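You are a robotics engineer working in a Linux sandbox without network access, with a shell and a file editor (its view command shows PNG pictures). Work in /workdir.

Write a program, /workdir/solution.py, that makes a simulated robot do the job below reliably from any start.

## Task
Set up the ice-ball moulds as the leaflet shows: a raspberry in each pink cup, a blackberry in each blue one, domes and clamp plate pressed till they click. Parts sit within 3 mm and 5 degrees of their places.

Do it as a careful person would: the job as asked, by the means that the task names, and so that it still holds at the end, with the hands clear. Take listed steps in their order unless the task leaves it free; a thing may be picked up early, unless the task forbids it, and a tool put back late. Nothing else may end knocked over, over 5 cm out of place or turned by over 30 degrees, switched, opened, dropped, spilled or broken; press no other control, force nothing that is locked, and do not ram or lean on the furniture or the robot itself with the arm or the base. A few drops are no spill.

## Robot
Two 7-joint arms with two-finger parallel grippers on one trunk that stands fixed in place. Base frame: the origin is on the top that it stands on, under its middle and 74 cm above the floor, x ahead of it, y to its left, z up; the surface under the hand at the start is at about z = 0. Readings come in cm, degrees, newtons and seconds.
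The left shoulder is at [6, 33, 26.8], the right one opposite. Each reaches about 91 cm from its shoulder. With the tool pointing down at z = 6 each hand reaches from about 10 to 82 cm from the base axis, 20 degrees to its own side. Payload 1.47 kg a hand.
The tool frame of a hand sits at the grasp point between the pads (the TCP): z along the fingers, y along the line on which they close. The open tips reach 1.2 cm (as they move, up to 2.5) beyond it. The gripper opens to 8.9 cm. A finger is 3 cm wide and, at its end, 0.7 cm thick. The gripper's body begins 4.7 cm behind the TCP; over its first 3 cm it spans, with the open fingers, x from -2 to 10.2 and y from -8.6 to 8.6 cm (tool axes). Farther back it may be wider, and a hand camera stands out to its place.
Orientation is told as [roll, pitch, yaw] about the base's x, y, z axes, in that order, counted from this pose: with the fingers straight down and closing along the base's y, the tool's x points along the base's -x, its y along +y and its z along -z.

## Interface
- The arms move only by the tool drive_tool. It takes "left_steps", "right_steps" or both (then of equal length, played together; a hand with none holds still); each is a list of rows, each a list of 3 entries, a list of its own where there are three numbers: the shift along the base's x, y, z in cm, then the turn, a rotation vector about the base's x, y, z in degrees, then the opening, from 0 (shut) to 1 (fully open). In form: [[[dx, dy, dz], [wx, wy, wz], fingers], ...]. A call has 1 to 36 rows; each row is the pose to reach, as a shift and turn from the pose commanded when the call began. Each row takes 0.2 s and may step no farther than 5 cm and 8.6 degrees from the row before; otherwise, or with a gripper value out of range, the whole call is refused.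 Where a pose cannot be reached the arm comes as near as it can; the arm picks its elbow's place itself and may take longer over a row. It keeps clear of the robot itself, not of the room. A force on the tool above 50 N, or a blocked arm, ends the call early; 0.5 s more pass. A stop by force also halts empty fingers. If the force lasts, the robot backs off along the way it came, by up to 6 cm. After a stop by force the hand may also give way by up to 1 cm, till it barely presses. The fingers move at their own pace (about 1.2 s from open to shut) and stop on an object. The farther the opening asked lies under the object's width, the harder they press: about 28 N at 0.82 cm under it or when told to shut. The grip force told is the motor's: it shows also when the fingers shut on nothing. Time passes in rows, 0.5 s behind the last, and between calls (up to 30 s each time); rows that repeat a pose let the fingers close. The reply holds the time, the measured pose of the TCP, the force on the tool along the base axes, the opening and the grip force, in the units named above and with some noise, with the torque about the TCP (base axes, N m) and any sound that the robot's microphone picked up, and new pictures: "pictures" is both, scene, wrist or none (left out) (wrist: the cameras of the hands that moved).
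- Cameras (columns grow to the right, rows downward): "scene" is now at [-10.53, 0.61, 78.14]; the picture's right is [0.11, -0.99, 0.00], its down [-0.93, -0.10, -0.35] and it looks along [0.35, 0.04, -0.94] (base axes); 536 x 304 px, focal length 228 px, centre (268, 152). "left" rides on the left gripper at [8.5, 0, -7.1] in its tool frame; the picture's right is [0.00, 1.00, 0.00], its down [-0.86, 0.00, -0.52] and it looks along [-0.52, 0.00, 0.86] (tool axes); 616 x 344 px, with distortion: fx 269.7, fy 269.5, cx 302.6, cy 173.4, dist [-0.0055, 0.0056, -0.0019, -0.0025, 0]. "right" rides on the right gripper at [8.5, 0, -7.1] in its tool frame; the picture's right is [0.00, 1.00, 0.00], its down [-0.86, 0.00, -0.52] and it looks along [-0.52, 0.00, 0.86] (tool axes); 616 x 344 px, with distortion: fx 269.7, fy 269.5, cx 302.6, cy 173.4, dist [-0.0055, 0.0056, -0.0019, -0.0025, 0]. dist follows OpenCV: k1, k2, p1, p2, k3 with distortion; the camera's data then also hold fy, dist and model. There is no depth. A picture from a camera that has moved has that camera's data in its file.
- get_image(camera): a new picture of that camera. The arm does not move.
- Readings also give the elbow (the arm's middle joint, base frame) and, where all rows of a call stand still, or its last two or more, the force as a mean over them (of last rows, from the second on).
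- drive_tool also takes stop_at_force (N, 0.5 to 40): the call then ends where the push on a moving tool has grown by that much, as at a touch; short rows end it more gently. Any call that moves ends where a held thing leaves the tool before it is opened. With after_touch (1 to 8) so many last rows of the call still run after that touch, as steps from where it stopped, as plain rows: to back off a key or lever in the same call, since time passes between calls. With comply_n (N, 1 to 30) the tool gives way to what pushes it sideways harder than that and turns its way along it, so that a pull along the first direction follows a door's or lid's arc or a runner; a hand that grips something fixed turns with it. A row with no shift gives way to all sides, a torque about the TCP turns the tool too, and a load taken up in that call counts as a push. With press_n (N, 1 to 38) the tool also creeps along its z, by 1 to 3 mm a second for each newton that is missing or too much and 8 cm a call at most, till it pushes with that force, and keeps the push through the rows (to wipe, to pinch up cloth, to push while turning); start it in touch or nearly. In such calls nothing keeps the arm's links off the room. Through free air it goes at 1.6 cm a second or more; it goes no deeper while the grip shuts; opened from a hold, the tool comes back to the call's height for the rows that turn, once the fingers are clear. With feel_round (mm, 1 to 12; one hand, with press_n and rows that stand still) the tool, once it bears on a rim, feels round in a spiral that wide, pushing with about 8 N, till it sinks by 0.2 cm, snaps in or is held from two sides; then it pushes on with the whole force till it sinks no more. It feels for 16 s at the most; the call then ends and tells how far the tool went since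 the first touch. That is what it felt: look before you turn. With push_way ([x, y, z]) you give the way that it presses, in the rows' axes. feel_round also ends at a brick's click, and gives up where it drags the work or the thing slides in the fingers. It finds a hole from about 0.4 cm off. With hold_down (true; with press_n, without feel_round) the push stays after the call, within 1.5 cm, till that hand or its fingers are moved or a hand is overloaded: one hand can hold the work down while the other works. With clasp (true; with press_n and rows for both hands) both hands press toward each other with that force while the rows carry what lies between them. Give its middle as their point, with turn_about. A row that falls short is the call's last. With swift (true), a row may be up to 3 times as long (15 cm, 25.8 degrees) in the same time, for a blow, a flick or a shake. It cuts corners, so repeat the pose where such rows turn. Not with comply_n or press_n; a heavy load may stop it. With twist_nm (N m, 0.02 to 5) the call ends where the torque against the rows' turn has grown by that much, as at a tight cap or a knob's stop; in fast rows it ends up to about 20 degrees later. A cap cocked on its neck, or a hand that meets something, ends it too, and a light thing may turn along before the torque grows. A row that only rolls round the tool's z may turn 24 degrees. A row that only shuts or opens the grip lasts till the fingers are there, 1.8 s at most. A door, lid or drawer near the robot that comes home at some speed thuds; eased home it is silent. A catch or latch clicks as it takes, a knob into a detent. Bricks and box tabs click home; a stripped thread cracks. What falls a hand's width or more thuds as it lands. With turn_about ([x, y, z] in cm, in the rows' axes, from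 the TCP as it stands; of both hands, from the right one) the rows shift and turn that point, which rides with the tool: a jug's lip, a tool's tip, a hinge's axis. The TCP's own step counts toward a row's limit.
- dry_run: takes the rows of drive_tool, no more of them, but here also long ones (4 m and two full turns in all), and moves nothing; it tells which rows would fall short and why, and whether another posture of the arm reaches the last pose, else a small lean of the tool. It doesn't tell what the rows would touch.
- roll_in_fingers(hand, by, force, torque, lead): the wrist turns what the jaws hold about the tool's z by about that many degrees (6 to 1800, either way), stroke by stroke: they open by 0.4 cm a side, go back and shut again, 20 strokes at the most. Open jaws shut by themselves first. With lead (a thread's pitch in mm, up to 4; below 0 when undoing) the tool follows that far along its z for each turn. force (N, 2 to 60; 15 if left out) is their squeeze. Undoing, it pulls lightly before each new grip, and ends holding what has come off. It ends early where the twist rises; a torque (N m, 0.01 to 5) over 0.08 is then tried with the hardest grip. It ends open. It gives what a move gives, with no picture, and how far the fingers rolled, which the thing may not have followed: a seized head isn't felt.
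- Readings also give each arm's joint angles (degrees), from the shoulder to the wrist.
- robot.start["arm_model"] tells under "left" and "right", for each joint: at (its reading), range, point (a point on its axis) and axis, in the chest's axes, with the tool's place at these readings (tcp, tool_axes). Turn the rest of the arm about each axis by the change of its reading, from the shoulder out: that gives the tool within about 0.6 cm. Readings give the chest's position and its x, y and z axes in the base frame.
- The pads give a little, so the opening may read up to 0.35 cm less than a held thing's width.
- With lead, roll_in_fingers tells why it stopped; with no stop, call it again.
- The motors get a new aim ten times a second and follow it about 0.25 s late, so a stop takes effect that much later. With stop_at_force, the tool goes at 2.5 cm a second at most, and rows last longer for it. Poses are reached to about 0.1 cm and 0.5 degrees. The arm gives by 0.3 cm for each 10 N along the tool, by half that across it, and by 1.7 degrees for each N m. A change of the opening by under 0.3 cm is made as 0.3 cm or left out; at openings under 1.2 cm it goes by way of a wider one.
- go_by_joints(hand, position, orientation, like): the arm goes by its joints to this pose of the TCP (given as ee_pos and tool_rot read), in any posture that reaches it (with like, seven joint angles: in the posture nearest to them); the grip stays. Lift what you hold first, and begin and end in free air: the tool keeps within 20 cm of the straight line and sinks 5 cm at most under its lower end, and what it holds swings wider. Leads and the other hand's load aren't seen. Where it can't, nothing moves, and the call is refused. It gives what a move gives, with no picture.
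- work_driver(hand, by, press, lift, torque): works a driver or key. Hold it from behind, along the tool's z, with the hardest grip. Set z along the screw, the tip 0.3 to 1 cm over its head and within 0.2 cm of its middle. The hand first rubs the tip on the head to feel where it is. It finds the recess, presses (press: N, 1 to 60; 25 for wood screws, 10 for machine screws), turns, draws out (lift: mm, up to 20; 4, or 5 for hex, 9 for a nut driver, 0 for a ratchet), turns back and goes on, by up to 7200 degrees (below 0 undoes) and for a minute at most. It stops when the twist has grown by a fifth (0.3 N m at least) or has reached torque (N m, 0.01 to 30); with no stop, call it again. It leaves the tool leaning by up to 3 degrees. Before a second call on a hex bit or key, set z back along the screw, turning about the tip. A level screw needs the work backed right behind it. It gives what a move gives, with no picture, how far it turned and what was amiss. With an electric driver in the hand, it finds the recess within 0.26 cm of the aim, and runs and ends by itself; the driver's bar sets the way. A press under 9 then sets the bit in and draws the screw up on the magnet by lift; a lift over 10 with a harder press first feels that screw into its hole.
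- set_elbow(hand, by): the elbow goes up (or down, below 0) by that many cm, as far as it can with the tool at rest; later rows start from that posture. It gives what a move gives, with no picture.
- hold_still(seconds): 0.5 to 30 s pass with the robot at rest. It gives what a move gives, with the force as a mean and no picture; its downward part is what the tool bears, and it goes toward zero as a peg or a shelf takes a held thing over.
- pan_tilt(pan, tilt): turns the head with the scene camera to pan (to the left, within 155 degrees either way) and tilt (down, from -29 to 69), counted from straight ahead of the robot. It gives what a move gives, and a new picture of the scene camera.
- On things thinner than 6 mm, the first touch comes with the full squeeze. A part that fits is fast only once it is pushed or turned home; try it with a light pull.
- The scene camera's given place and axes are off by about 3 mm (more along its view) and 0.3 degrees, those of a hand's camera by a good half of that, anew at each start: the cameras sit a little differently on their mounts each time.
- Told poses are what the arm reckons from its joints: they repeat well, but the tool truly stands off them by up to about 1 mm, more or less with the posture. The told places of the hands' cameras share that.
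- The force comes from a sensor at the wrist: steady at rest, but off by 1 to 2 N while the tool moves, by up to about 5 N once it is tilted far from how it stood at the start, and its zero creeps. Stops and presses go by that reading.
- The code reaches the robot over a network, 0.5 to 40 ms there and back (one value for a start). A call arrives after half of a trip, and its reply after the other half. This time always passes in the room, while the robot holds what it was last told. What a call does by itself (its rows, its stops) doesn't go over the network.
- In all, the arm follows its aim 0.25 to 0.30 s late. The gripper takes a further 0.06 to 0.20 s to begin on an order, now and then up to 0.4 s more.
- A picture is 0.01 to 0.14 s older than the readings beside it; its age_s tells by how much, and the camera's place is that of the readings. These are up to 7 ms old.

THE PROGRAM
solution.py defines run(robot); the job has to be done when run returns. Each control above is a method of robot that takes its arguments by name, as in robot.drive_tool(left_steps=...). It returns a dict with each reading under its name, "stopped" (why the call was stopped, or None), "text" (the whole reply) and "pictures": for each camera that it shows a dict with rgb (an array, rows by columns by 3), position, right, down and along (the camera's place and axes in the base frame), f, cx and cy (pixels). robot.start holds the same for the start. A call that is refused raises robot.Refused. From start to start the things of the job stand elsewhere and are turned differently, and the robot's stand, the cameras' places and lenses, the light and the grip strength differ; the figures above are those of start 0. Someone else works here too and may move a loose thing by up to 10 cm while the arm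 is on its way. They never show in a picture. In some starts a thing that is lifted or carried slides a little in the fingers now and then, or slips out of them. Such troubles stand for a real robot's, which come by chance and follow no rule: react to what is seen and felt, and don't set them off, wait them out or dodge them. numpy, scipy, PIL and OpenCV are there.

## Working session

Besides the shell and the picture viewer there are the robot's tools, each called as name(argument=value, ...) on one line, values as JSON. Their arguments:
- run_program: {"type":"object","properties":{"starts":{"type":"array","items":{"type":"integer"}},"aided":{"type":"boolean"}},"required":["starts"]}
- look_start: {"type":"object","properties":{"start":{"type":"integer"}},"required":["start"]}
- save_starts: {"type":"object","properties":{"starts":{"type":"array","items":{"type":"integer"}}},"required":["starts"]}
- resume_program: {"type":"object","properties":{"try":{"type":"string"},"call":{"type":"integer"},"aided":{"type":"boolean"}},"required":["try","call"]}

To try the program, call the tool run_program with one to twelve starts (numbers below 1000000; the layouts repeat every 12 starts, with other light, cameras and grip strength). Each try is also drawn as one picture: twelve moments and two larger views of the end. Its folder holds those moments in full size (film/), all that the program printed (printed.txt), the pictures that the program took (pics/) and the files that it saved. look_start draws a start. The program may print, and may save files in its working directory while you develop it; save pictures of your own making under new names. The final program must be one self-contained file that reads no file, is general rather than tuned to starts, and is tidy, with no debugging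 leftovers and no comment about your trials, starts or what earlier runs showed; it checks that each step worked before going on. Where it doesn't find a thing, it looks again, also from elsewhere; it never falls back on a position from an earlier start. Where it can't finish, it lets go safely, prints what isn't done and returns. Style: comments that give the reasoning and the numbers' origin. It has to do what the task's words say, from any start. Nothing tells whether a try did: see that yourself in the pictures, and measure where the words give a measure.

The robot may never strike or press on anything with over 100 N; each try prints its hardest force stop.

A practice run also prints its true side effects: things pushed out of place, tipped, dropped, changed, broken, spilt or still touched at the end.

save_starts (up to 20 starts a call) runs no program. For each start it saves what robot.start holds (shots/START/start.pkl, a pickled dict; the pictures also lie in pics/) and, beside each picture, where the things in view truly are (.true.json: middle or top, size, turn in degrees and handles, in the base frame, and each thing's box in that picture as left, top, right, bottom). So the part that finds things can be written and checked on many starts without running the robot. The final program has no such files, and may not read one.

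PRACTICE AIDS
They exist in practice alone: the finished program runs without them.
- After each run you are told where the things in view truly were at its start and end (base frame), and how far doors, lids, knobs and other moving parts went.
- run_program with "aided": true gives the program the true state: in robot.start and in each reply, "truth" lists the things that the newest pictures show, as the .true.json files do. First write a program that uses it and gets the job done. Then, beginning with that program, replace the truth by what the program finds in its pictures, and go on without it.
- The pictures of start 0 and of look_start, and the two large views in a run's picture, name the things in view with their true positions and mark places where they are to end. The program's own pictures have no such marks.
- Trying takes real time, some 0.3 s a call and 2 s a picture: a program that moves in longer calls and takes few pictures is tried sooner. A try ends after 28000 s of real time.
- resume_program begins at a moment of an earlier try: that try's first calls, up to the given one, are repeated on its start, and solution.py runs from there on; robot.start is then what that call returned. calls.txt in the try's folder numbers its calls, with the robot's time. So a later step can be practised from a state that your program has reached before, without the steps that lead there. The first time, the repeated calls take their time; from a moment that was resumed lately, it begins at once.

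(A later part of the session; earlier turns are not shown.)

```bash
cd /workdir; cat src/d_see.py
```

```text
# ---------------------------------------------------------------------------------------------
# Seeing.  Colours are taken as log ratios and relative to the table's wood, which removes the
# light's and the camera's cast and most of the shadows.

def finger_hulls(width):
    """Corner points of the convex pieces that make up the two fingers, in the tool frame."""
    y, z = width / 2, tip_reach(width)
    pieces = [lattice((-1.5, 1.5), (y, y + 0.75), (z, z - 1.6)),
              lattice((-1.5, 1.5), (y, y + 1.3), (z - 1.5, z - 4.4)),
              np.vstack([lattice((-1.2, 1.2), (y, y + 1.7), (z - 3.6,)),
                         lattice((-1.2, 1.2), (y + 0.3, y + 4.2), (z - 6.8,))])]
    return pieces + [piece * (1, -1, 1) for piece in pieces]


def ball_hull(ball, eye):
    across = np.linalg.svd((ball[:3] - eye)[None])[2][1:]
    return ball[:3] + circle(ball[3], 0, 12)[:, :2] @ across


def behind(points, eye, drums):
    """Which points the drums hide from the eye."""
    if not len(drums):
        return np.zeros(len(points), bool)
    drums, ray = np.array(drums), points - eye
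    centre, flat = drums[:, :2] - eye[:2], (ray[:, :2] ** 2).sum(-1)[:, None] + 1e-9
    nearest = ray[:, :2] @ centre.T / flat
    half = (drums[:, 2] ** 2 - (centre ** 2).sum(-1)) / flat + nearest ** 2
    reach = np.sqrt(np.maximum(half, 0))
    levels = (drums[:, 3:].T[:, None] - eye[2]) / ray[:, 2:]
    enters = np.maximum(nearest - reach, levels.min(0))
    leaves = np.minimum(nearest + reach, levels.max(0))
    return ((half > 0) & (enters < leaves) & (enters < 1) & (leaves > 0)).any(-1)


class View:
    """A picture with its camera.  `mount` is the camera's true shift and turn in its own axes."""

    def __init__(self, picture, mount):
        self.rgb = picture['rgb'].astype(np.float32)
        self.size = np.array(self.rgb.shape[1::-1])
        self.told = (np.array(picture['position']),
                     np.array([picture[axis] for axis in ('right', 'down', 'along')]).T)
        self.focal = np.array([picture['f'], picture.get('fy', picture['f'])])
        self.centre = np.array([picture['cx'], picture['cy']])
        self.distortion = np.array(picture.get('dist', np.zeros(5)))
        self.remount(mount)
        # What the camera's told pose is good for, on the table: the head's is far off and coarser.
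        self.error = 0.05 if np.any(mount) else 0.25 if 'dist' in picture else 0.7
        self.cover = np.full(self.rgb.shape[:2], np.inf, np.float32)
        # For edges: lightness and two colour differences, to be divided by the light around.
        smooth = cv2.GaussianBlur(self.rgb, (0, 0), 0.7)
        self.tones = smooth @ np.float32([[1 / 3, 1, -0.7], [1 / 3, -1, -0.7], [1 / 3, 0, 1.4]])
        self.light = cv2.GaussianBlur(self.tones[..., 0], (0, 0), 4) + 25
        dy, dx = np.gradient(cv2.GaussianBlur(self.tones, (0, 0), 1.2), axis=(0, 1))
        self.slopes = np.dstack([(a * b).sum(-1) / self.light ** 2
                                 for a, b in ((dx, dx), (dx, dy), (dy, dy))])
        self.logs = np.log(smooth + 6)
        self.tint, self.colours = {}, {}

    def remount(self, mount):
        self.eye = self.told[0] + self.told[1] @ mount[:3]
        self.axes = self.told[1] @ turned(mount[3:])

    def project(self, points):
        local = (points - self.eye) @ self.axes
        x, y = (np.clip(local[..., k] / np.maximum(local[..., 2], 0.05), -3, 3) for k in (0, 1))
        k1, k2, p1, p2, k3 = self.distortion
        r = np.minimum(x * x + y * y, 2.5)   # the lens's formula holds only within the picture
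        swell = 1 + r * (k1 + r * (k2 + r * k3))
        return np.stack([x * swell + 2 * p1 * x * y + p2 * (r + 2 * x * x),
                         y * swell + 2 * p2 * x * y + p1 * (r + 2 * y * y)],
                        -1) * self.focal + self.centre

    def scale(self, point):
        """Pixels per cm at a point."""
        return self.focal[0] / length(point - self.eye)

    def hide(self, hulls, wholly=False):
        """Notes where convex bodies cover what lies behind them, or wholly, the picture."""
        for hull in hulls:
            if ((hull - self.eye) @ self.axes[:, 2]).max() > 1:
                mask = np.zeros(self.cover.shape, np.uint8)
                corners = cv2.convexHull(np.int32(np.round(self.project(hull))))
                cv2.fillConvexPoly(mask, corners, 1)
                cv2.polylines(mask, [corners], True, 1, 4)
                near = 0 if wholly else length(hull - self.eye).min()
                np.minimum(self.cover, near, out=self.cover, where=mask > 0)

    def sample(self, image, pixels):
        column, row = (np.clip(pixels[..., k] + 0.5, 0, self.size[k] - 1).astype(int)
                       for k in (0, 1))
        return image[row, column]

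    def shows(self, points, pixels=None):
        """Which points lie in the picture and are not covered."""
        pixels = self.project(points) if pixels is None else pixels
        return (((pixels > 3) & (pixels < self.size - 4)).all(-1)
                & (self.sample(self.cover, pixels) > length(points - self.eye)))

    def tell_colours(self, ground):
        """Soft masks of the colours, given points that lie mostly on bare wood."""
        tint = self.logs[..., ::2] - self.logs[..., 1:2]   # red and blue against green
        # Under neutral light the wood is at (0.26, -0.33); casts move it by up to 0.1.
        wood = np.array([0.26, -0.33])
        seen = self.sample(tint, self.project(ground[self.shows(ground)]))
        for within in (0.2, 0.1):
            near = seen[length(seen - wood) < within]
            if len(near) > 30:
                wood = np.median(near, 0)
        red, blue = np.moveaxis(tint - wood.astype(np.float32), -1, 0)
        # From there, white is at (-0.25, 0.28), a dome (-0.18, 0.21), pink (0.22, 0.42),
        # blue (-0.4, 0.75), teal (-0.9, 0.22) and a raspberry (0.9, 0.38).
        self.tint = {'red': red, 'blue': blue}
        pale, warm = 0.75 * blue - 0.66 * red, 0.75 * red + 0.66 * blue
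        grey = ramp(np.abs(warm), 0.24, 0.14)
        self.colours = {
            'wood': ramp(np.hypot(red, blue), 0.2, 0.1),
            'pale': ramp(pale, 0.07, 0.24) * ramp(pale, 0.65, 0.5) * grey,
            'pink': ramp(warm, 0.14, 0.3) * ramp(red, -0.02, 0.1) * ramp(red, 0.95, 0.75),
            'blue': ramp(blue + warm, 0.38, 0.62) * ramp(red, 0.06, -0.04),
            'teal': ramp(red, -0.38, -0.55) * ramp(blue, 0.6, 0.45),
            'red': ramp(red - 0.6 * blue, 0.05, 0.4) * ramp(red, 0.15, 0.4)}
        # The tray is whiter than the glare on the wood, and may hold cups.
        self.colours['tray'] = np.maximum.reduce([self.colours['pale'] * ramp(pale, 0.15, 0.28),
                                                  self.colours['pink'], self.colours['blue']])
        # Black is what is much darker than the brightest around it, and has no colour.
        light = self.logs[..., 0]
        reach = int(np.clip(3 * self.scale(self.eye * (1, 1, 0)), 9, 75)) | 1
        around = cv2.morphologyEx(light, cv2.MORPH_CLOSE, np.ones((reach, reach), np.uint8))
        self.colours['black'] = (ramp(around - light, 0.3, 0.7) * ramp(red, 0.3, 0.1)
                                 * ramp(pale, 0.7, 0.55) * ramp(pale, 0.02, 0.12))

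    def share(self, colour, points):
        """How much of the colour the points show, and which of them show at all."""
        pixels = self.project(points)
        return self.sample(self.colours[colour], pixels), self.shows(points, pixels)


COLOURS = {'tray': 'tray', 'pink cup': 'pink', 'blue cup': 'blue', 'raspberry': 'red',
           'blackberry': 'black', 'dome': 'pale', 'clamp plate': 'teal'}


class Room:
    """What stands fast: the leaflet on its easel, the table, and the wall behind it."""

    # The leaflet is an A3 sheet that leans back at 62 degrees; easel and all, it is 19.3 deep.
    HALF_WIDTH, DEPTH, HEIGHT, LEAN = 21.0, 19.3, 26.5, rz(90.0) @ ry(-62.0)[:, 0]
    TABLE = np.array([120.0, 85.0])

    def __init__(self):
        # Both frames have x to the right and y to the back as one faces the leaflet.  They start
        # at the middle of the leaflet's foot and at the table's back right corner.
        self.leaflet = self.table = None
        self.ground = lattice(np.arange(0, 50, 1.5), np.arange(-30, 30, 1.5), [0])

    def leaflet_hull(self):
        top = self.LEAN * self.HEIGHT / self.LEAN[2]
        profile = np.array([(0, -0.5, 0), top - (0, 0.5, 0), top + (0, 1, 0), (0, self.DEPTH, 0)])
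        corners = np.vstack([profile + (s * self.HALF_WIDTH, 0, 0) for s in (1, -1)])
        return self.leaflet[0] + corners @ self.leaflet[1].T

    def gaps(self, points):
        """Distances to the leaflet, the wall and whatever stands on the table next to ours."""
        x, y, z = np.moveaxis((points - self.leaflet[0]) @ self.leaflet[1], -1, 0)
        sides = np.stack([np.abs(x) - self.HALF_WIDTH, y - self.DEPTH, z - self.HEIGHT,
                          z * self.LEAN[1] - y * self.LEAN[2]])
        # The leaflet's place is known to a centimetre; the wall stands 2 behind the table.
        leaflet = np.maximum(sides.max(0), length(np.maximum(sides[[0, 3]], 0).T).T) - 1.0
        x, y, z = np.moveaxis((points - self.table[0]) @ self.table[1], -1, 0)
        beside = np.maximum.reduce([12 - x, z - self.HEIGHT - 2, 62 - length(points[..., :2])])
        return np.minimum.reduce([leaflet, -y - 1.0, beside])

    def find_leaflet(self, views):
        """Fits the three teal plates printed on the leaflet, its margins and the wood before it."""
        def on_face(spots):
            return spots[:, :1] * (1, 0, 0) + spots[:, 1:] * self.LEAN

        plates = np.vstack([np.vstack([circle(radius, 0, 8)[:, :2], (0, 0)]) + (x, y) for x, y, radius
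                            in ((-15, 8.5, 1.5), (-2.8, 9.8, 2.5), (12.3, 7, 3))])
        margins = np.vstack([lattice(np.arange(-19, 20, 3.8), (1.4, 15.5)),
                             lattice((-20, -10, 5.5, 19.5), (4, 8, 11)),
                             lattice((-20, 19.5), (18, 23, 28))])
        marks = (('teal', on_face(plates), 1.0), ('pale', on_face(margins), 0.7),
                 ('wood', lattice(np.arange(-20, 21, 5), [-1.2], [0]), 0.3))

        def scores(poses):
            total = 0
            for colour, spots, weight in marks:
                points = (spots @ rz(-poses[:, 2]) + (poses * (1, 1, 0))[:, None]).astype(np.float32)
                shares, shown = np.moveaxis([view.share(colour, points) for view in views], 1, 0)
                # A spot that no picture shows counts as a poor match.
                match = ((shares * shown).sum(0) + 0.03) / (shown.sum(0) + 0.1)
                total = total + weight * match.mean(-1)
            return total

        # Its foot is within reach and it faces the robot, give or take 60 degrees.
        poses = lattice(np.arange(10, 85, 2.5), np.arange(-65, 66, 2.5), np.arange(-60, 61, 8.0))
        poses[:, 2] += heading(poses) - 90
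        for step, keep in ((1.0, 12), (0.5, 2), (0.25, 1)):
            best = poses[np.argsort(-scores(poses))[:keep]]
            poses = (best[:, None] + step * lattice(*[range(-2, 3)] * 3) * (1, 1, 2)).reshape(-1, 3)
        found = scores(poses)
        if found.max() > 1.35:
            self.leaflet = (poses[found.argmax()] * (1, 1, 0), rz(poses[found.argmax(), 2]))
        return found.max() > 1.35

    def find_table(self, views):
        """Finds the back and right edges, where the wood gives way to wall and grey table."""
        cells = lattice(np.arange(-60, 120.0), np.arange(-110, 110.0), [0]).reshape(180, 220, 3)
        points, outward = [], []
        for view in views:
            wood, shown = view.share('wood', cells)
            slope = np.dstack(np.gradient(cv2.GaussianBlur(wood, (5, 5), 1.2)))
            border = (cv2.erode(np.uint8(shown), np.ones((5, 5))) > 0) & (length(slope) > 0.15)
            points.append(cells[border] - self.leaflet[0])
            outward.append(-slope[border])
        points, outward = np.vstack(points), np.vstack(outward)

        def edge(normal, least, most):
            """The length and distance of the longest straight border that faces that way."""
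            facing = outward @ normal[:2]
            weights = facing * ramp(facing / length(outward), 0.96, 0.995)
            bins = np.histogram(points @ normal, np.arange(least - 1.25, most, 0.5), weights=weights)[0]
            lengths = np.convolve(bins, np.ones(5), 'valid')
            return lengths.max(), least + lengths.argmax() / 2

        turns = self.leaflet[1] @ rz(np.arange(-40, 40.1, 1))
        edges = np.array([[edge(axes[:, 0], 15, 110), edge(axes[:, 1], 18, 50)] for axes in turns])
        best = edges[..., 0].sum(-1).argmax()
        (side_length, side), (back_length, back) = edges[best]
        if back_length < 8:
            return False
        if side_length < 5:   # until that edge shows, the leaflet is taken to stand in the middle
            side = self.TABLE[0] / 2
        self.table = (self.leaflet[0] + turns[best] @ (side, back, 0), turns[best])
        self.ground = self.grid(1.5).reshape(-1, 3)
        return True

    def grid(self, step, z=0, beyond=0):
        """Points over the whole table top, in rows and columns."""
        x, y = (np.arange(-size - beyond, beyond, step) for size in self.TABLE)
        points = self.table[0] + lattice(x, y, [z]) @ self.table[1].T
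        return np.float32(points).reshape(len(x), len(y), 3)

    def on_table(self, points):
        local = ((points - self.table[0]) @ self.table[1])[..., :2]
        return ((local < -1) & (local > 1 - self.TABLE)).all(-1)


def spots(view, room, kind):
    """Places on the table where a disc of the part's size shows its colour and a ring does not."""
    height, inner, near, far = SHAPES[kind].spot
    step = 0.25 if inner < 2 else 0.5
    grid = room.grid(step, height, far)
    colour, shown = view.share(COLOURS[kind], grid)
    # Seen flatter than 25 degrees, parts smear too much to be told.
    shown = np.float32(shown & (length(grid - view.eye) < 2.4 * (view.eye[2] - height)))
    span = np.arange(-int(far / step), int(far / step) + 1) * step
    radius = np.hypot(span[:, None], span)
    means = []
    for kernel, least in ((radius <= inner, 0.5), ((radius >= near) & (radius <= far), 0.25)):
        kernel = np.float32(kernel / kernel.sum())
        total, seen = (cv2.filter2D(image, -1, kernel, borderType=cv2.BORDER_CONSTANT)
                       for image in (colour * shown, shown))
        means.append(np.where(seen > least, total / np.maximum(seen, 0.1), np.nan))
    scores = cv2.GaussianBlur(np.nan_to_num(means[0] * (1 - means[1]) ** 2), (0, 0), 1.5)
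    peaks = (scores == maximum_filter(scores, int(2 * inner / step) | 1)) & (scores > 0.2)
    places = grid[peaks][np.argsort(-scores[peaks])] * (1, 1, 0)
    return [place for place in places if room.on_table(place)][:3 + 2 * COUNTS[kind]]


def match(view, thing, rounds=3):
    """Centres a part's silhouette on its colour.

    Returns the part with its score: how well the colour fills the silhouette and keeps out of a
    band round it.  Returns None where too little of it shows.
    """
    for step in range(rounds + 1):
        hulls = thing.hulls()
        middle = np.vstack(hulls).mean(0)
        centre, pixels = view.project(middle), [view.project(hull) for hull in hulls]
        blur, band = 0.8, 2 + 0.12 * thing.shape.spot[1] * view.scale(middle)
        # All is done in a window of 80 pixels round the part, whatever its size in the picture.
        zoom = 38 / (np.abs(np.vstack(pixels) - centre).max() + blur + band)
        window = np.c_[zoom * np.eye(2), 40 - zoom * centre]
        colour, cover = (cv2.warpAffine(image, window, (80, 80), flags=how) for image, how in
                         ((view.colours[COLOURS[thing.kind]], cv2.INTER_LINEAR),
                          (view.cover, cv2.INTER_NEAREST)))
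        shown = cover > length(middle - view.eye)
        inside = np.zeros((80, 80), np.uint8)
        for corners in pixels:
            corners = np.int32(np.round(16 * (40 + zoom * (corners - centre))))
            cv2.fillConvexPoly(inside, cv2.convexHull(corners), 1, shift=4)
        away = cv2.distanceTransform(1 - inside, cv2.DIST_L2, 3) / zoom
        inside, around = inside > 0, (away > blur) & (away < blur + band)
        if shown[inside].mean() < 0.55 or shown[around].mean() < 0.3:
            return None
        weights = colour * shown * (away < blur + band)
        if step == rounds or weights.sum() < 20:
            break
        cells = lattice(range(80), range(80))[:, ::-1]
        shift = weights.ravel() @ cells / weights.sum() - cells[(inside & shown).ravel()].mean(0)
        slopes = view.project(middle + 0.1 * np.eye(3)[:2]) - centre
        thing = thing.moved(thing.place + np.r_[0.1 * np.linalg.solve(slopes.T, shift / zoom), 0])
    score = colour[inside & shown].mean() * (1 - colour[around & shown].mean()) ** 2
    # About a pixel and a half of error, more if seen flat or in part.
    flat = length(middle - view.eye) / (view.eye[2] - middle[2])
    doubt = (view.error + 1.5 * flat / view.scale(middle)
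             + 0.6 * thing.shape.spot[1] * (~shown[inside]).mean())
    return Thing(thing.kind, thing.place, thing.axes, score, doubt)


def candidates(view, room, kind):
    """What looks like parts of one kind on the table in this picture, the clearest first."""
    found = []
    for place in spots(view, room, kind):
        place[2] = DISH_FLOOR * (SHAPES[kind] is BERRY)
        yaws = np.arange(0, 90, 11.25) if SHAPES[kind].slab else [0.0]
        tries = [match(view, Thing(kind, place, rz(yaw))) for yaw in yaws]
        best = max(filter(None, tries), key=lambda thing: thing.score, default=None)
        if best and best.score > 0.42 and all(
                length(best.place - other.place) > SHAPES[kind].spot[1] for other in found):
            found.append(best)
    return sorted(found, key=lambda thing: -thing.score)


def visible_edges(view, things):
    """The things' edge points, and directions, that the things themselves do not hide."""
    outlines = [thing.outline(view.eye) for thing in things]
    points, along = (np.vstack(part) for part in zip(*outlines))
    free = ~behind(points, view.eye, drums_of(things, 'solids'))
    return points[free], along[free]


def fit(view, things, blockers, freedoms):
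    """Moves a rigid group of things until its edges lie on those in the picture.

    Each freedom is a shift and a turn (six numbers) about the first thing's place, as large as
    the search is to be wide.  Returns the first thing and the share of the edges that was found.
    """
    pivot, freedoms = things[0].place, np.array(freedoms, float)
    points, along = visible_edges(view, things)

    def moved(amounts):
        change = amounts @ freedoms
        return (points - pivot) @ turned(change[3:]).T + pivot + change[:3]

    def open_to_view(where):
        return view.shows(where) & ~behind(where, view.eye, blockers)

    # A coarse search first, in steps of two pixels or so, on a blurred picture.
    amounts, shown = np.zeros(len(freedoms)), open_to_view(points)
    if shown.sum() < 15:
        return things[0], 0.0
    some = np.flatnonzero(shown)[::1 + shown.sum() // 150]
    pixels, normals = edge_normals(view, points[some], along[some])
    slides = np.array([view.project(moved(0.1 * unit)[some]) - pixels
                       for unit in np.eye(len(freedoms))]) * 10
    counts = np.clip(length(slides).mean(-1) / 2, 2, 25 if len(freedoms) < 3 else 12).astype(int)
    trials = lattice(*[np.linspace(-1, 1, 2 * count + 1) for count in counts])
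    changes = trials @ freedoms
    at = view.project(points[some] + changes[:, None, :3]
                      + np.cross(np.radians(changes[:, None, 3:]), points[some] - pivot))
    xx, xy, yy = np.moveaxis(view.sample(view.slopes, at), -1, 0)
    across = np.sqrt(np.maximum(0, xx * normals[:, 0] ** 2 + yy * normals[:, 1] ** 2
                                + 2 * xy * normals[:, 0] * normals[:, 1]))
    amounts = trials[(across / (across + 0.03)).mean(-1).argmax()]

    for window in (3.0, 2.0, 1.5):
        shown = open_to_view(moved(amounts))
        targets, normals, weights = edges_near(view, moved(amounts)[shown], along[shown], window)

        def misses(amounts):
            return ((view.project(moved(amounts)[shown]) - targets) * normals).sum(-1)

        # The last terms keep a freedom that the picture does not fix where it was.
        amounts = least_squares(lambda a: np.r_[weights * misses(a), 0.3 * a], amounts,
                                loss='cauchy', f_scale=0.5).x
    change = amounts @ freedoms
    found = (weights * (np.abs(misses(amounts)) < 1)).sum() / max(len(weights), 25)
    return things[0].moved(pivot + change[:3], turned(change[3:]) @ things[0].axes), found


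def edge_normals(view, points, along):
    pixels = view.project(points)
    way = view.project(points + 0.02 * along) - pixels
    return pixels, way[:, ::-1] * (1, -1) / (length(way)[:, None] + 1e-9)


def edges_near(view, points, along, window):
    """For each model point: the pixel of the edge next to it, its normal, and a weight."""
    pixels, normals = edge_normals(view, points, along)
    offsets = np.arange(-window - 0.75, window + 0.76, 0.25)
    columns, rows = np.moveaxis(pixels[:, None] + offsets[:, None] * normals[:, None], -1, 0)
    tones = np.stack([map_coordinates(view.tones[..., k], [rows, columns], order=1, mode='nearest')
                      for k in range(3)], -1)
    slope = length(tones[:, 6:] - tones[:, :-6]) / 1.5 / view.sample(view.light, pixels)[:, None]
    before, middle, after = slope[:, :-2], slope[:, 1:-1], slope[:, 2:]
    offsets = offsets[4:-4]
    peaks = np.where((middle >= before) & (middle > after), middle, 0)
    best = (np.arange(len(points)), (peaks / (1 + (offsets / window) ** 2)).argmax(-1))
    bend = np.minimum(before[best] - 2 * middle[best] + after[best], -1e-9)
    shift = offsets[best[1]] + 0.25 * np.clip((before[best] - after[best]) / bend / 2, -1, 1)
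    # The wood's grain and the picture's noise change by about 2 % of the light in a pixel.
    return pixels + shift[:, None] * normals, normals, ramp(peaks[best], 0.012, 0.035)


def level_freedoms(span, turn=0):
    """Shifts along the table, and a turn about the vertical if one is given."""
    return [(span, 0, 0, 0, 0, 0), (0, span, 0, 0, 0, 0)] + [(0, 0, 0, 0, 0, turn)] * bool(turn)


def calibrate(views, things):
    """The mount that makes pictures of the same things, from several sides, agree."""
    pivot, found = things[0].place, []
    for view in views:
        seen, share = fit(view, things, [], level_freedoms(0.6, 2))
        if share > 0.35:
            points, along = visible_edges(view, things)
            turn = seen.axes @ things[0].axes.T
            shown = view.shows((points - pivot) @ turn.T + seen.place)
            points, along = points[shown] - pivot, along[shown]
            found.append((view, points, *edges_near(view, points @ turn.T + seen.place, along, 2.0)))
    if len(found) < 3:
        return None

    def misses(unknowns):
        mount, shift, turn = unknowns[:6], np.r_[unknowns[6:8], 0], rz(unknowns[8])
        result = [mount / 0.17]   # a hand camera is off by about 1.7 mm and 0.17 degrees
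        for view, points, targets, normals, weights in found:
            view.remount(mount)
            pixels = view.project(points @ turn.T + pivot + shift)
            miss = ((pixels - targets) * normals).sum(-1)
            result.append(weights * miss / np.sqrt(1 + (miss / 0.7) ** 2 * robust))
        return np.concatenate(result)

    unknowns = np.zeros(9)
    for robust in (0.1, 1):   # stray edges are discounted only once the rest is close
        unknowns = least_squares(misses, unknowns).x
    return unknowns[:6]
```

```bash
cd /workdir; cat src/e_body.py src/f_map.py
```

```text
# ---------------------------------------------------------------------------------------------
# The robot: readings, short straight moves, moves by the joints, and pictures.

class Body:

    def __init__(self, robot):
        self.robot, self.readings = robot, robot.start
        self.arms = {hand: Arm(robot.start, hand) for hand in HANDS}
        self.asked = {hand: self.width(hand) for hand in HANDS}
        self.mounts = {camera: np.zeros(6) for camera in HANDS + ('scene',)}
        self.clicks = 0

    def note(self, reply):
        self.readings = reply
        self.clicks += any(sound in str(reply.get('heard')) for sound in ('snap', 'click'))
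        return reply

    def pose(self, hand):
        angles = Rotation.from_euler('xyz', self.readings[hand + '_tool_rot'], degrees=True)
        return np.array(self.readings[hand + '_ee_pos']), angles.as_matrix() @ FINGERS_DOWN

    def joints(self, hand):
        return np.array(self.readings[hand + '_joint angles'])

    def width(self, hand):
        return self.readings[hand + '_gripper_width']

    def squeeze(self, hand):
        return self.readings[hand + '_finger_force']

    def force(self, hand):
        return np.array(self.readings[hand + '_ft_force'])

    def drive(self, hand, place=None, axes=None, width=None, rest=0, step=2.5, **options):
        """Goes straight to a pose, `step` in a row, and rests there for so many rows.

        Returns why the call was stopped, or None.
        """
        here, now = self.pose(hand)
        shift = np.zeros(3) if place is None else place - here
        turn = Rotation.from_matrix(np.eye(3) if axes is None else axes @ now.T)
        turn = turn.as_rotvec(degrees=True)
        if width is not None:
            self.asked[hand] = width
        opening = float(np.clip(self.asked[hand] / FULL_WIDTH, 0, 1))
        count = int(min(max(length(shift) / step, length(turn) / 6), 28)) + 1
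        rows = [[(share * shift).tolist(), (share * turn).tolist(), opening]
                for share in np.minimum(np.arange(1, count + rest + 1) / count, 1)]
        try:
            return self.note(self.robot.drive_tool(**{hand + '_steps': rows}, **options))['stopped']
        except self.robot.Refused as refusal:
            raise Trouble(f'a move of the {hand} hand was refused: {refusal}') from refusal

    def swing(self, hand, goal):
        """Goes along the straight joint line to a posture.  Returns False if it is refused."""
        arm = self.arms[hand]
        line = np.linspace(self.joints(hand), goal, 17)
        places, axes = arm.tool(line)
        # The robot takes such a move only if the tool neither strays nor sinks much.
        strays = length(places - np.linspace(places[0], places[-1], 17)).max()
        sinks = places[[0, -1], 2].min() - places[:, 2].min()
        if strays > 15 or sinks > 3.5:
            return self.swing(hand, line[8]) and self.swing(hand, goal)
        angles = Rotation.from_matrix(axes[-1] @ FINGERS_DOWN).as_euler('xyz', degrees=True)
        try:
            reply = self.robot.go_by_joints(hand=hand, position=places[-1].tolist(),
                                            orientation=angles.tolist(), like=goal.tolist())
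        except self.robot.Refused:
            return False
        if self.note(reply)['stopped']:
            raise Trouble(f'the {hand} arm was stopped on its way: {reply["stopped"]}')
        return True

    def view(self, camera, room):
        """The camera's picture of the last reply, with robot and leaflet marked as cover."""
        view = View(self.readings['pictures'][camera], self.mounts[camera])
        hulls = [drum_hull(drum) for drum in MAST[:-1]]
        for hand, arm in self.arms.items():
            place, axes = self.pose(hand)
            balls = arm.balls(self.joints(hand), self.width(hand)) + (0, 0, 0, 0.8)
            if hand == camera:   # of its own hand, a camera sees only the fingers
                balls = balls[:sum(map(len, arm.links[:5]))]
            hulls += [ball_hull(ball, view.eye) for ball in balls]
            hulls += [place + hull @ axes.T for hull in finger_hulls(self.width(hand))]
            hulls += [drum_hull(drum) for drum in arm.foot]
        view.hide(hulls + ([room.leaflet_hull()] if room.leaflet else []))
        view.tell_colours(room.ground)
        return view


# ---------------------------------------------------------------------------------------------
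# What is where.  Things may be moved at any time, so every picture corrects the map.

TRAY_SURE = 0.5   # the share of its edges that has to show for the tray to count as seen


class Map:

    def __init__(self):
        self.room = Room()
        self.tray = None
        self.laid = []    # the parts that are set up, with poses in the tray's frame
        self.loose = []

    def seated(self, part):
        """A part with its pose in the tray's frame, as it stands in the base frame."""
        return part.moved(self.tray.place + self.tray.axes @ part.place, self.tray.axes @ part.axes)

    def stack(self):
        """The tray and all that is in it."""
        return [self.tray] + [self.seated(part) for part in self.laid] if self.tray else []

    def edged_stack(self):
        """The stack's parts whose edges can be fitted; a dome hides the rim of its cup."""
        return [thing for thing in self.stack() if thing.shape in (TRAY, CUP, PLATE)]

    def obstacles(self, but=None):
        return [drum + (0, 0, min(thing.doubt, 1.5), 0, 0) for thing in self.stack() + self.loose
                if thing is not but for drum in thing.drums('drums')]

    def of_kind(self, kind):
        return [thing for thing in self.loose if thing.kind == kind]

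    def missing(self):
        kinds = [thing.kind for thing in self.stack() + self.loose]
        return [kind for kind, count in COUNTS.items() if kinds.count(kind) < count]

    def fit_tray(self, view, guess, span, turn):
        """The tray's pose near a guess, by its edges and those of what is in it."""
        known, self.tray = self.tray, guess
        things, domes = self.edged_stack(), [t for t in self.stack() if t.shape is DOME]
        self.tray = known
        tray, share = fit(view, things, drums_of(domes), level_freedoms(span, turn))
        tray.doubt = view.error + 0.4 / view.scale(tray.place)
        return tray, share

    def track_tray(self, view):
        """Follows the tray; returns whether this picture showed it."""
        if self.tray:
            tray, share = self.fit_tray(view, self.tray, 0.7 + self.tray.doubt, 3)
            if share > TRAY_SURE:
                # A poorer look counts only if it tells that the tray has moved.
                if (tray.doubt < self.tray.doubt + 0.01 or view.scale(tray.place) > 11
                        or length(tray.place - self.tray.place) > 0.3 + 2 * tray.doubt):
                    self.tray = tray
                return True
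        # It has been moved, or is not in the picture.  Square as it is, it is taken to have turned
        # least; at first, to face as the leaflet does.
        facing = self.tray.yaw if self.tray else heading(self.room.leaflet[1][:, 0])
        guesses = candidates(view, self.room, 'tray')
        fits = [self.fit_tray(view, guess.moved(guess.place, rz(
            facing + wrapped(guess.yaw - facing, 90))), 2.0, 9) for guess in guesses[:2]]
        tray, share = max(fits, key=lambda result: result[1], default=(None, 0))
        if share > TRAY_SURE + 0.15:
            self.tray = tray
            return True
        if self.tray:
            wood, shown = view.share('wood', self.tray.place + circle(5, 1.4))
            if (wood * shown).mean() > 0.4:
                self.tray.doubt = 10.0
        return False

    def notice(self, view):
        """Adds the loose things that a picture shows, and drops those that it shows to be gone."""
        view.hide(hulls_of(self.stack()), wholly=True)
        kept = []
        for thing in self.loose:
            there = match(view, thing, 0)
            others = drums_of(other for other in self.loose if other is not thing)
            middle = thing.place + thing.shape.spot[0] * UP
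            if (not there or there.score > 0.15 or there.doubt > max(0.6, thing.doubt)
                    or behind(middle[None], view.eye, others)[0]):
                kept.append(thing)
        self.loose = kept
        # Big things come first: each hides its patch of the picture from the search for the next.
        for kind in ('clamp plate', 'pink cup', 'blue cup', 'raspberry', 'blackberry', 'dome'):
            if sum(part.kind == kind for part in self.laid) == COUNTS[kind]:
                continue
            for new in candidates(view, self.room, kind):
                view.hide(new.hulls(), wholly=True)
                rivals = [old for old in self.loose if length((old.place - new.place)[:2])
                          < max(old.shape.spot[1], new.shape.spot[1], 2.2)]
                if any(old.doubt < new.doubt and length(old.place - new.place) < 2 * new.doubt + 0.3
                       or old.shape.spot[1] > new.shape.spot[1] for old in rivals):
                    continue
                self.loose = [old for old in self.loose if old not in rivals] + [new]
```

```bash
cd /workdir; sed -n 1,300p src/g_job.py
```

```text
# ---------------------------------------------------------------------------------------------
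# Getting about and looking round.

CRUISE = 8.0     # on long moves, hand and load stay above the tallest thing, a dome in its cup
RISE = 9.3       # how high a part is lifted, and from where it is looked at: CRUISE and margins
TOUCH = 4.0      # the force that ends an approach: above the sensor's 2 N of error while moving


class Scout:
    """Moves the arms through free air and keeps the map up to date."""

    def __init__(self, robot):
        self.robot, self.body, self.map = robot, Body(robot), Map()
        self.random = np.random.default_rng(0)
        self.parked = {hand: False for hand in HANDS}
        self.refused = {hand: [] for hand in HANDS}
        self.first_views = []

    def space(self, hand, width, drums=None, load=(), floor=CRUISE, shunned=(), alone=False):
        """The hand's free room; `alone` supposes that the other arm has been parked."""
        body, other = self.body, HANDS[hand == 'left']
        posture = self.park_posture(other) if alone else body.joints(other)
        drums = (self.map.obstacles() if drums is None else drums) + [
            drum for arm in body.arms.values() for drum in arm.foot]
        return Space(body.arms[hand], body.arms[other].balls(posture, body.width(other)),
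                     self.map.room, drums, width, load, floor, shunned)

    def go(self, hand, goal, **more):
        """Takes the arm to a posture, round all that is known to be in the way."""
        body = self.body
        self.parked[hand] = False
        for _ in range(8):
            if travel(body.joints(hand), goal) < 1:
                return
            path = self.space(hand, body.width(hand), **more).route(
                body.joints(hand), goal, self.random, self.refused[hand])
            if path is None:
                break
            for posture in path:
                if not body.swing(hand, posture):
                    self.refused[hand].append((body.joints(hand), posture))
                    break
                # The arm may end in a somewhat different posture; the rest is then planned anew.
                if posture is not path[-1] and travel(body.joints(hand), posture) > 6:
                    break
            else:
                return
        raise Trouble(f'no free way was found for the {hand} arm')

    def park_posture(self, hand):
        """Hand high and turned away from the other arm, as far as the wall allows."""
        if self.parked[hand]:
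            return self.body.joints(hand)
        arm = self.body.arms[hand]
        outward = np.arange(-20, 131, 5.0)
        postures = np.tile([0, -22, 0, 112, 0, 90, 0.0], (len(outward), 1))
        postures[:, 0] = outward * np.sign(arm.shoulder[1]) * arm.sign[0]
        balls = [arm.balls(posture, FULL_WIDTH) for posture in postures]
        gaps = np.array([(self.map.room.gaps(b[:, :3]) - b[:, 3]).min() for b in balls])
        return postures[(np.abs(outward - 65) + 300 * ramp(gaps, 7, 0)).argmin()]

    def park(self, hand):
        if not self.parked[hand]:
            self.go(hand, self.park_posture(hand), floor=CRUISE + 4)
            self.parked[hand] = True

    def take(self, hand):
        """Makes room for this hand."""
        self.park(HANDS[hand == 'left'])

    def picture(self, hand):
        """A picture from the hand at rest; the extra row lets the arm settle first."""
        self.body.drive(hand, pictures='wrist')
        return self.body.view(hand, self.map.room)

    def head_picture(self, pan, tilt):
        self.body.note(self.robot.pan_tilt(pan=pan, tilt=tilt))
        return self.body.view('scene', self.map.room)

    def look(self, view):
        """Takes a picture into the map; returns whether it showed the tray."""
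        tray_seen = self.map.track_tray(view)
        self.map.notice(view)
        return tray_seen

    def find_room(self):
        """Finds leaflet and table before any long move, turning the head until both are seen."""
        body, room = self.body, self.map.room
        views = [body.view(camera, room) for camera in ('scene',) + HANDS]
        # Straight up is free: the hands start before the leaflet, which leans away from them.
        for hand in HANDS:
            place = body.pose(hand)[0]
            if place[2] < room.HEIGHT + 7:
                body.drive(hand, np.r_[place[:2], room.HEIGHT + 7])
        for pan, tilt in ((0, 62), (30, 55), (-30, 55), (0, 45), (60, 55), (-60, 55)):
            views.append(self.head_picture(pan, tilt))
            if room.find_leaflet(views):
                for view in views:
                    view.hide([room.leaflet_hull()])
                    view.tell_colours(room.ground)
                if room.find_table(views):
                    self.first_views = views
                    return
        raise Trouble('the leaflet and the table were not found')

    def lookouts(self, hand, cells):
        """Postures from which the hand's camera looks down on the table, and what each sees."""
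        arm, room = self.body.arms[hand], self.map.room
        places = np.repeat(room.grid(12, 29).reshape(-1, 3), 4, 0)
        yaws = heading(places - arm.shoulder) + np.resize([180, 90, -90, 180], len(places))
        # At a tilt of 31 degrees the camera looks straight down; at 0, back towards the arm.
        postures, index = arm.postures(places, tool_axes(yaws, np.resize([31, 31, 31, 0], len(yaws))))
        good = (arm.strain(postures) < 1.2) & (
            self.space(hand, FULL_WIDTH, alone=True).slack(postures) > 2)
        postures = postures[good][np.unique(index[good], return_index=True)[1]]
        screens = MAST + [(*other.shoulder[:2], 7, 0, 35) for other in self.body.arms.values()] + [
            (*(room.leaflet[0] + room.leaflet[1] @ (x, 12, 0))[:2], 8, 0, 24) for x in (-14, 0, 14)]
        sights = []
        for place, axes in zip(*arm.tool(postures)):
            # The camera's place and axes on the tool; fingers fill the lowest third of its picture.
            eye = place + axes @ (8.5, 0, -7.1)
            right, down, along = np.array([(0, 1, 0), (-0.86, 0, -0.52), (-0.52, 0, 0.86)]) @ (
                (cells - eye) @ axes).T
            sights.append((np.abs(right) < along) & (down > -0.52 * along) & (down < 0.15 * along)
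                          & (length(cells - eye) < 62) & ~behind(cells, eye, screens))
        return [(hand, posture, sight) for posture, sight in zip(postures, sights)]

    def survey(self, enough):
        """Looks over the table, each time from where most is new, until `enough` says so."""
        room = self.map.room
        cells = room.grid(3, 1.5).reshape(-1, 3)
        beyond_leaflet = ((cells - room.leaflet[0]) @ room.leaflet[1])[:, :2]
        # What no camera has seen counts most; the head's camera misses berries and domes at times.
        worth = np.where((np.abs(beyond_leaflet[:, 0]) < 24) & (beyond_leaflet[:, 1] > -2), 0, 1.0)
        worth *= room.on_table(cells) * (1.2 - ramp(length(cells), 30, 100))

        def take_in(view, left):
            seen = np.all([view.shows(cells + step) for step in circle(3, 0, 4)], 0)
            worth[seen & (length(cells - view.eye) < (65 if left < 0.2 else 120))] *= left
            self.look(view)

        take_in(self.head_picture(0, 66), 0.3)
        lookouts = [lookout for hand in HANDS for lookout in self.lookouts(hand, cells)]
        for _ in range(14):
            if not lookouts or enough(worth):
                break
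            gains = [worth[sight].sum() / (1 + travel(self.body.joints(hand), posture) / 400)
                     for hand, posture, sight in lookouts]
            hand, posture, sight = lookouts.pop(np.argmax(gains))
            try:
                self.take(hand)
                self.body.drive(hand, width=FULL_WIDTH)
                self.go(hand, posture, floor=CRUISE + 4)
            except Trouble:
                continue
            worth[sight] *= 0.7
            take_in(self.picture(hand), 0.1)

    def find_all(self):
        room = self.map.room
        self.find_room()
        for view in self.first_views:
            self.look(view)
        for hand in sorted(HANDS, key=lambda hand: abs(self.body.pose(hand)[0][1]), reverse=True):
            self.park(hand)
        # With the arms out of the way, more of the table's edges and of the leaflet shows.
        views = [self.head_picture(pan, 58) for pan in (25, -25)]
        room.find_table(self.first_views + views)
        for view in views:
            self.look(view)
        self.survey(lambda worth: not self.map.missing())

    def find(self, kind):
        """Searches the table for a part that is not where it was."""
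        def found(_):
            return self.map.tray and self.map.tray.doubt < 2 and (
                kind == 'tray' or self.map.of_kind(kind))

        if not found(None):
            self.survey(found)
        if not found(None):
            raise Trouble(f'no {kind} is to be seen')

    def calibrate(self, hand):
        """Finds how the hand's camera really sits, from pictures of the tray on several sides."""
        body, arm = self.body, self.body.arms[hand]
        self.take(hand)
        body.drive(hand, width=FULL_WIDTH)
        views, yaws = [], np.arange(0, 360, 15.0)
        for roll, tilt, away in ((-100, 0, 19), (-35, 20, 28), (30, 0, 19), (100, 0, 22)):
            axes = tool_axes(yaws, 0 * yaws + tilt)
            # The camera aims 4 beyond the tray's middle, to keep the tray clear of the fingers.
            places = self.map.tray.place - axes @ (np.array([-0.52, 0, 0.86]) * away + (12.5, 0, -7.1))
            postures = arm.postures(places + 3 * UP, axes)[0]
            costs = (arm.strain(postures * [1, 1, 1, 1, 1, 1, 0]) + np.abs(postures[:, 6] - roll) / 25
                     + 50 * ramp(self.space(hand, FULL_WIDTH).slack(postures), 1.5, 0.5))
            if len(costs) and costs.min() < 8:
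                self.go(hand, postures[costs.argmin()])
                view = self.picture(hand)
                before = self.map.tray.place
                if self.map.track_tray(view):
                    # Pictures from before the tray was moved are of no use.
                    views = views * bool(length(self.map.tray.place - before) < 0.8) + [view]
        mount = calibrate(views, self.map.edged_stack())
        if mount is None:
            raise Trouble(f'the {hand} camera did not see the tray from enough sides')
        body.mounts[hand] = mount


# ---------------------------------------------------------------------------------------------
# The job.

TILTS = (0, 15, -15, 30, 45, 55)   # a leaning hand reaches parts close to the robot itself


def grip_pose(shape, yaw, tilt):
    """The TCP's place from the part's origin, and the tool's axes, for a grip on the part.

    The fingers close on the part's axis.  If they lean, their lower corner comes near that axis.
    """
    axes = tool_axes(yaw, tilt)
    aside = -0.8 * np.clip(tilt / 25, -1, 1)
    height = shape.tips + (1.5 - np.abs(aside)) * np.abs(np.sin(np.radians(tilt)))
    return (np.multiply.outer(height, UP) - aside[..., None] * axes[..., 0]
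            - tip_reach(shape.width) * axes[..., 2]), axes


def in_frame(thing, place, axes):
    """The thing with its pose given in another frame."""
    return thing.moved((thing.place - place) @ axes, axes.T @ thing.axes)


def from_frame(thing, place, axes):
    return thing.moved(place + axes @ thing.place, axes @ thing.axes)


def load_balls(held):
    points = np.vstack(held.hulls())
    points = points[::len(points) // 24]
    return np.c_[points, np.full(len(points), 0.2)]


def carrying_pose(held, place, axes):
    """The tool's pose that gives a held part this pose."""
    tool = axes @ held.axes.T
    return place - tool @ held.place, tool


@dataclass
class Station:
    """A posture in free air, and the pose that is reached from it on a straight line."""
    cost: float
    posture: np.ndarray
    place: np.ndarray
    axes: np.ndarray


class Job(Scout):

    def __init__(self, robot):
        super().__init__(robot)
        self.hand = None       # the hand at work
        self.held = None       # what it holds, with its pose in the tool's frame
        self.origin = None     # where that part stood
        self.way_out = None    # the pose that the hand came down from, while it is down
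        self.failed = []       # stations from which the work did not succeed

    # ----------------------------------------------------------------------------- planning

    def stations(self, hand, space, places, axes, away):
        """Stations for the poses, each `away` from its pose, the best first."""
        arm = self.body.arms[hand]
        outer, index = arm.postures(places + away, axes)
        inner, reached = arm.solve(outer, places[index], axes[index])
        good = reached & (travel(outer, inner) < 50)
        outer, inner, index = outer[good], inner[good], index[good]
        slack = space.slack(np.stack([outer, (outer + inner) / 2, inner])).min(0)
        costs = arm.strain(inner) + 4 * ramp(slack, 2, 0) ** 2
        for who, posture in self.failed:
            costs += 4 * (who == hand) * ramp(travel(outer, posture), 45, 15)
        return [Station(costs[k], outer[k], places[index[k]], axes[index[k]])
                for k in np.argsort(costs) if slack[k] > 0]

    def grip_space(self, hand, thing):
        return self.space(hand, thing.shape.gape, self.map.obstacles(but=thing), floor=-9, alone=True)

    def grips(self, hand, thing, tilt):
        """Stations from which the hand can come down on a part along its fingers."""
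        # A plate is taken square to its sides, so that the camera looks over a side.
        yaws = thing.yaw + np.arange(0, 360, 15.0)
        offsets, axes = grip_pose(thing.shape, yaws, 0 * yaws + tilt)
        found = self.stations(hand, self.grip_space(hand, thing), thing.place + offsets, axes,
                              RISE * axes[..., 2] / axes[:, 2:, 2])
        if tilt:   # the part then leaves on a slant, and must not meet its neighbours
            others = self.map.obstacles(but=thing) + MAST
            found = [station for station in found if drum_gaps(
                np.vstack(thing.hulls())[:, None] + np.outer(
                    np.arange(1, RISE), station.axes[:, 2] / station.axes[2, 2]), others).min() > 0.3]
        for station in found:
            station.cost += abs(tilt) / 12 + travel(self.body.joints(hand), station.posture) / 250
```

```bash
cd /workdir; sed -n 300,580p src/g_job.py
```

```text
            station.cost += abs(tilt) / 12 + travel(self.body.joints(hand), station.posture) / 250
            if thing.shape.slab:
                station.cost += abs(wrapped(heading(station.axes[:, 1]) - thing.yaw, 90)) / 45
        return found

    def release_place(self, seat):
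        """Where a part is let go.  Fingers do not fit into a cup, so they stay above its rim."""
        if seat.shape is BERRY:
            return np.r_[seat.place[:2], CUP_RIM + 0.15 - BERRY.tips]
        return seat.place

    def settings(self, hand, held, seat, start):
        """Stations from which the held part can be lowered onto its seat."""
        turns = np.arange(0, 360, 90.0 if held.shape.slab else 15.0)
        places, axes = carrying_pose(held, self.release_place(seat), seat.axes @ rz(turns))
        # What lies under the seat, and the flat of the tray, cannot meet the fingers.
        drums = [drum for drum in self.map.obstacles()
                 if length(drum[:2] - seat.place[:2]) > 2 and drum[4] > seat.place[2] + held.shape.tips - 0.3]
        space = self.space(hand, held.shape.width + 1.3, drums, floor=-9, alone=True)
        away = np.tile((RISE - self.release_place(seat)[2]) * UP, (len(turns), 1))
        found = self.stations(hand, space, places, axes, away)
        for station in found:
            station.cost += travel(start, station.posture) / 250
            # From beyond the tray's middle, the post would hide the seat from the camera.
            outward = (seat.place - self.map.tray.place)[:2] / 6.08
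            station.cost += 2.5 * ramp(outward @ station.axes[:2, 0], 0.3, -0.9) * (length(outward) > 0.5)
        return sorted(found, key=lambda station: station.cost)

    def choose(self, seat):
        """The part, hand and grip with which picking up and setting down are easiest."""
        best, settings = (np.inf, None), {}
        for tilt in TILTS:
            for thing in self.map.of_kind(seat.kind):
                for hand in HANDS:
                    base = (2 * (1 - thing.score) + thing.doubt + 1.5 * (hand != self.hand)
                            + 1.5 * (not self.body.mounts[hand].any()))
                    if base + abs(tilt) / 12 > best[0]:
                        continue
                    for grip in self.grips(hand, thing, tilt)[:12]:
                        held = in_frame(thing, grip.place, grip.axes)
                        key = (hand, tilt, thing.shape.slab and round(heading(grip.axes[:, 1]) - thing.yaw) % 90)
                        if key not in settings:
                            settings[key] = self.settings(hand, held, seat, grip.posture)[:1]
                        for setting in settings[key]:
                            if base + grip.cost + setting.cost < best[0]:
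                                best = (base + grip.cost + setting.cost, (hand, thing, grip))
        if best[1] is None:
            raise Trouble(f'no hand can bring a {seat.kind} to its place')
        return best[1]

    # ----------------------------------------------------------------------------- short moves

    def lower(self, place, axes=None, force=TOUCH, **options):
        """Goes to a pose and stops at a touch; returns whether there was one."""
        if self.way_out is None:
            self.way_out = self.body.pose(self.hand)
        return self.body.drive(self.hand, place, axes, step=0.5, stop_at_force=force, **options)

    def rise(self):
        """Goes back up the way that the hand came down."""
        if self.way_out is not None:
            (place, _), self.way_out = self.way_out, None
            self.body.drive(self.hand, place, step=1.5)

    def check_hold(self):
        """Raises Trouble if the fingers have closed further than the part would let them."""
        body, shape = self.body, self.held.shape
        if shape is BERRY:
            holds = body.squeeze(self.hand) > 0.5
        else:
            holds = abs(body.width(self.hand) - shape.width) < 0.3
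        if not holds:
            kind, self.held = self.held.kind, None
            raise Trouble(f'the {kind} is not in the fingers')

    # ----------------------------------------------------------------------------- picking up

    def pinpoint(self, view, thing, span):
        """The part's exact pose in a close picture, or None if it is not there."""
        others = drums_of([other for other in self.map.stack() + self.map.loose if other is not thing], 'solids')
        found, share = fit(view, [thing], others, level_freedoms(span, 7 * span * bool(thing.shape.slab)))
        return found if share > 0.3 else None

    def pick(self, seat):
        body = self.body
        hand, thing, grip = self.choose(seat)
        self.hand, shape = hand, thing.shape
        if not body.mounts[hand].any():
            self.calibrate(hand)
        self.take(hand)
        body.drive(hand, width=shape.gape)
        self.failed.append((hand, grip.posture))
        self.go(hand, grip.posture)

        # From above: is it still there, and is there room for the fingers?
        view = self.picture(hand)
        cover = view.cover.copy()
        self.look(view)
        view.cover = cover
        near = [other for other in self.map.of_kind(thing.kind) if length(other.place - thing.place) < 2.2]
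        if not near:
            self.failed.pop()
            raise Trouble(f'the {thing.kind} is not where it was seen')
        part = self.pinpoint(view, near[0], 1.0)
        if not part:
            self.map.loose.remove(near[0])
            raise Trouble(f'what was taken for a {thing.kind} does not look like one from close by')
        near[0].place, near[0].axes = part.place, part.axes
        shift = rz(wrapped(part.yaw - thing.yaw, 90) * bool(shape.slab))
        place, axes = part.place + shift @ (grip.place - thing.place), shift @ grip.axes
        above = place + RISE * axes[:, 2] / axes[2, 2]
        line, reached = body.arms[hand].solve(np.tile(body.joints(hand), (4, 1)), np.linspace(above, place, 4), axes)
        if not reached.all() or self.grip_space(hand, near[0]).slack(line).min() < -0.3:
            raise Trouble(f'there is no room for the hand at the {thing.kind}')
        body.drive(hand, above, axes)
        if self.lower(place, axes):
            raise Trouble(f'the hand was stopped on its way down to the {thing.kind}')

        # With the fingers round it: is it between them?
        part = self.pinpoint(self.picture(hand), near[0], 0.8)
        if not part or length(part.place - near[0].place) > 0.5:
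            raise Trouble(f'the {thing.kind} is not between the fingers')
        self.origin = part
        self.map.loose.remove(near[0])
        # A berry gives: 2 mm under its width is about 3 N, and 7 N would dent it.
        body.drive(hand, width=2.1 if shape is BERRY else shape.width - 0.9, rest=3)
        for _ in range(3):
            print('   grip', body.asked[hand], body.width(hand), body.squeeze(hand))
            if shape is not BERRY or body.squeeze(hand) > 1.8:
                break
            asked = body.asked[hand]
            body.drive(hand, width=asked + 0.6, rest=1)
            body.drive(hand, width=asked - 0.08, rest=3)
        self.held = in_frame(part, *body.pose(hand))
        self.check_hold()
        if shape is not BERRY:
            self.measure_held(self.picture(hand))
        self.rise()
        self.check_hold()
        self.failed.pop()

    def measure_held(self, view):
        """Measures how the part sits in the fingers."""
        pose = self.body.pose(self.hand)
        part = from_frame(self.held, *pose)
        found, share = fit(view, [part], [], level_freedoms(0.5, 3 * bool(part.shape.slab)))
        if share > 0.3:
            self.held = in_frame(found, *pose)

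    # ----------------------------------------------------------------------------- setting down

    def aim(self, part):
        """Looks at the held part and the tray; returns the part's seat and the tool's pose there."""
        view = self.picture(self.hand)
        self.check_hold()
        if part.shape is not BERRY:
            self.measure_held(view)
        now = from_frame(self.held, *self.body.pose(self.hand))
        view.hide(now.hulls(), wholly=True)
        if not self.map.track_tray(view):
            raise Trouble('the tray is not to be seen under the hand')
        seat = self.map.seated(part)
        turn = wrapped(now.yaw - seat.yaw, 90) if part.shape.slab else 0
        return seat, carrying_pose(self.held, self.release_place(seat), rz(now.yaw - turn))

    def set_down(self, part):
        body, hand, shape = self.body, self.hand, part.shape
        seat = self.map.seated(part)
        found = self.settings(hand, self.held, seat, body.joints(hand))
        if not found:
            raise Trouble(f'the {hand} hand cannot bring the {part.kind} to its place')
        self.failed.append((hand, found[0].posture))
        # A berry is not carried over the other cups: from a wrong one it could not be taken back.
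        shunned = [(*cup.place[:2], 2.2, 0, 99) for cup in self.map.stack() if shape is BERRY
                   and cup.shape is CUP and length((cup.place - seat.place)[:2]) > 2]
        self.go(hand, found[0].posture, load=load_balls(self.held), shunned=shunned)
        aimed, (place, axes) = self.aim(part)
        if length(aimed.place - seat.place) > 1.5:
            self.failed.pop()
            raise Trouble('the tray has been moved')
        height = self.release_place(seat)[2]
        body.drive(hand, place + (RISE - height) * UP, axes)

        # It is aimed again from just above the rim, or the spouts, that it has to pass.
        hover = {CUP: 1.9, BERRY: 0, DOME: 1.5, PLATE: 2.5}[shape]
        clicks = body.clicks
        for _ in range(3):
            if self.lower(place + hover * UP, axes):
                raise Trouble(f'the {part.kind} met something above its place')
            seat, (place, axes) = self.aim(part)
            if length(seat.place - aimed.place) > 0.8:
                raise Trouble('the tray has been moved')
            self.lower(place + hover * UP, axes)
            if shape is BERRY:
                break
            touched = self.lower(place - 0.25 * UP, axes)
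            if touched and body.pose(hand)[0][2] < place[2] + 0.3:
                break
        else:
            raise Trouble(f'the {part.kind} does not go down into its place')
        if shape in (DOME, PLATE):
            self.press(clicks)

        self.check_hold()
        body.drive(hand, width=shape.width + (0.8 if shape is BERRY else 1.3), rest=2)
        self.held = None
        self.failed.pop()
        self.map.laid.append(part)
        self.rise()
        body.drive(hand, width=FULL_WIDTH)
        self.look(self.picture(hand))

    def press(self, clicks):
        """Presses the held part straight down, ever harder, until it clicks."""
        body, hand = self.body, self.hand
        unloaded = body.force(hand)
        for force in (10, 16, 22, 28, 33, 38, 38):
            if body.clicks > clicks:
                return
            # Under load the arm bends sideways, 0.015 for each newton, and would drag the tray.
            sideways = (body.force(hand) - unloaded) * (1, 1, 0)
            body.drive(hand, body.pose(hand)[0] + 0.015 * sideways, rest=4, press_n=force,
                       push_way=[0, 0, -1])
        if body.clicks == clicks:
            raise Trouble(f'the {self.held.kind} did not click')

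    # ----------------------------------------------------------------------------- the steps

    def bring(self, part):
        """Does one step of the leaflet, starting over where something goes wrong."""
        for _ in range(8):
            try:
                if not self.held:
                    self.find(part.kind)
                    self.pick(self.map.seated(part))
                self.set_down(part)
                return
            except Trouble as trouble:
                print(f'{part.kind}: {trouble}')
                if self.held:
                    try:
                        self.check_hold()
                    except Trouble:
                        pass
                self.rise()
        raise Trouble(f'the {part.kind} could not be put in its place')

    def work(self):
        self.find_all()
        for part in STEPS:
            self.bring(part)
        for hand in HANDS:
            self.park(hand)


def leaflet_steps():
    """The parts in the leaflet's order, with their poses in the tray's frame.

    Seen from before the leaflet, pink is far right and near left, blue on the other diagonal.
    """
    layers = ((('pink cup', 'blue cup'), WELL_FLOOR), (('raspberry', 'blackberry'), BERRY_SEAT),
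              (('dome', 'dome'), DOME_SEAT))
    return [Thing(kinds[well % 2], np.r_[WELLS[well], z]) for kinds, z in layers
            for well in range(4)] + [Thing('clamp plate', PLATE_SEAT * UP)]


STEPS = leaflet_steps()


def run(robot):
    job = Job(robot)
    try:
        job.work()
    except Trouble as trouble:
        print(f'Stopped: {trouble}')
```

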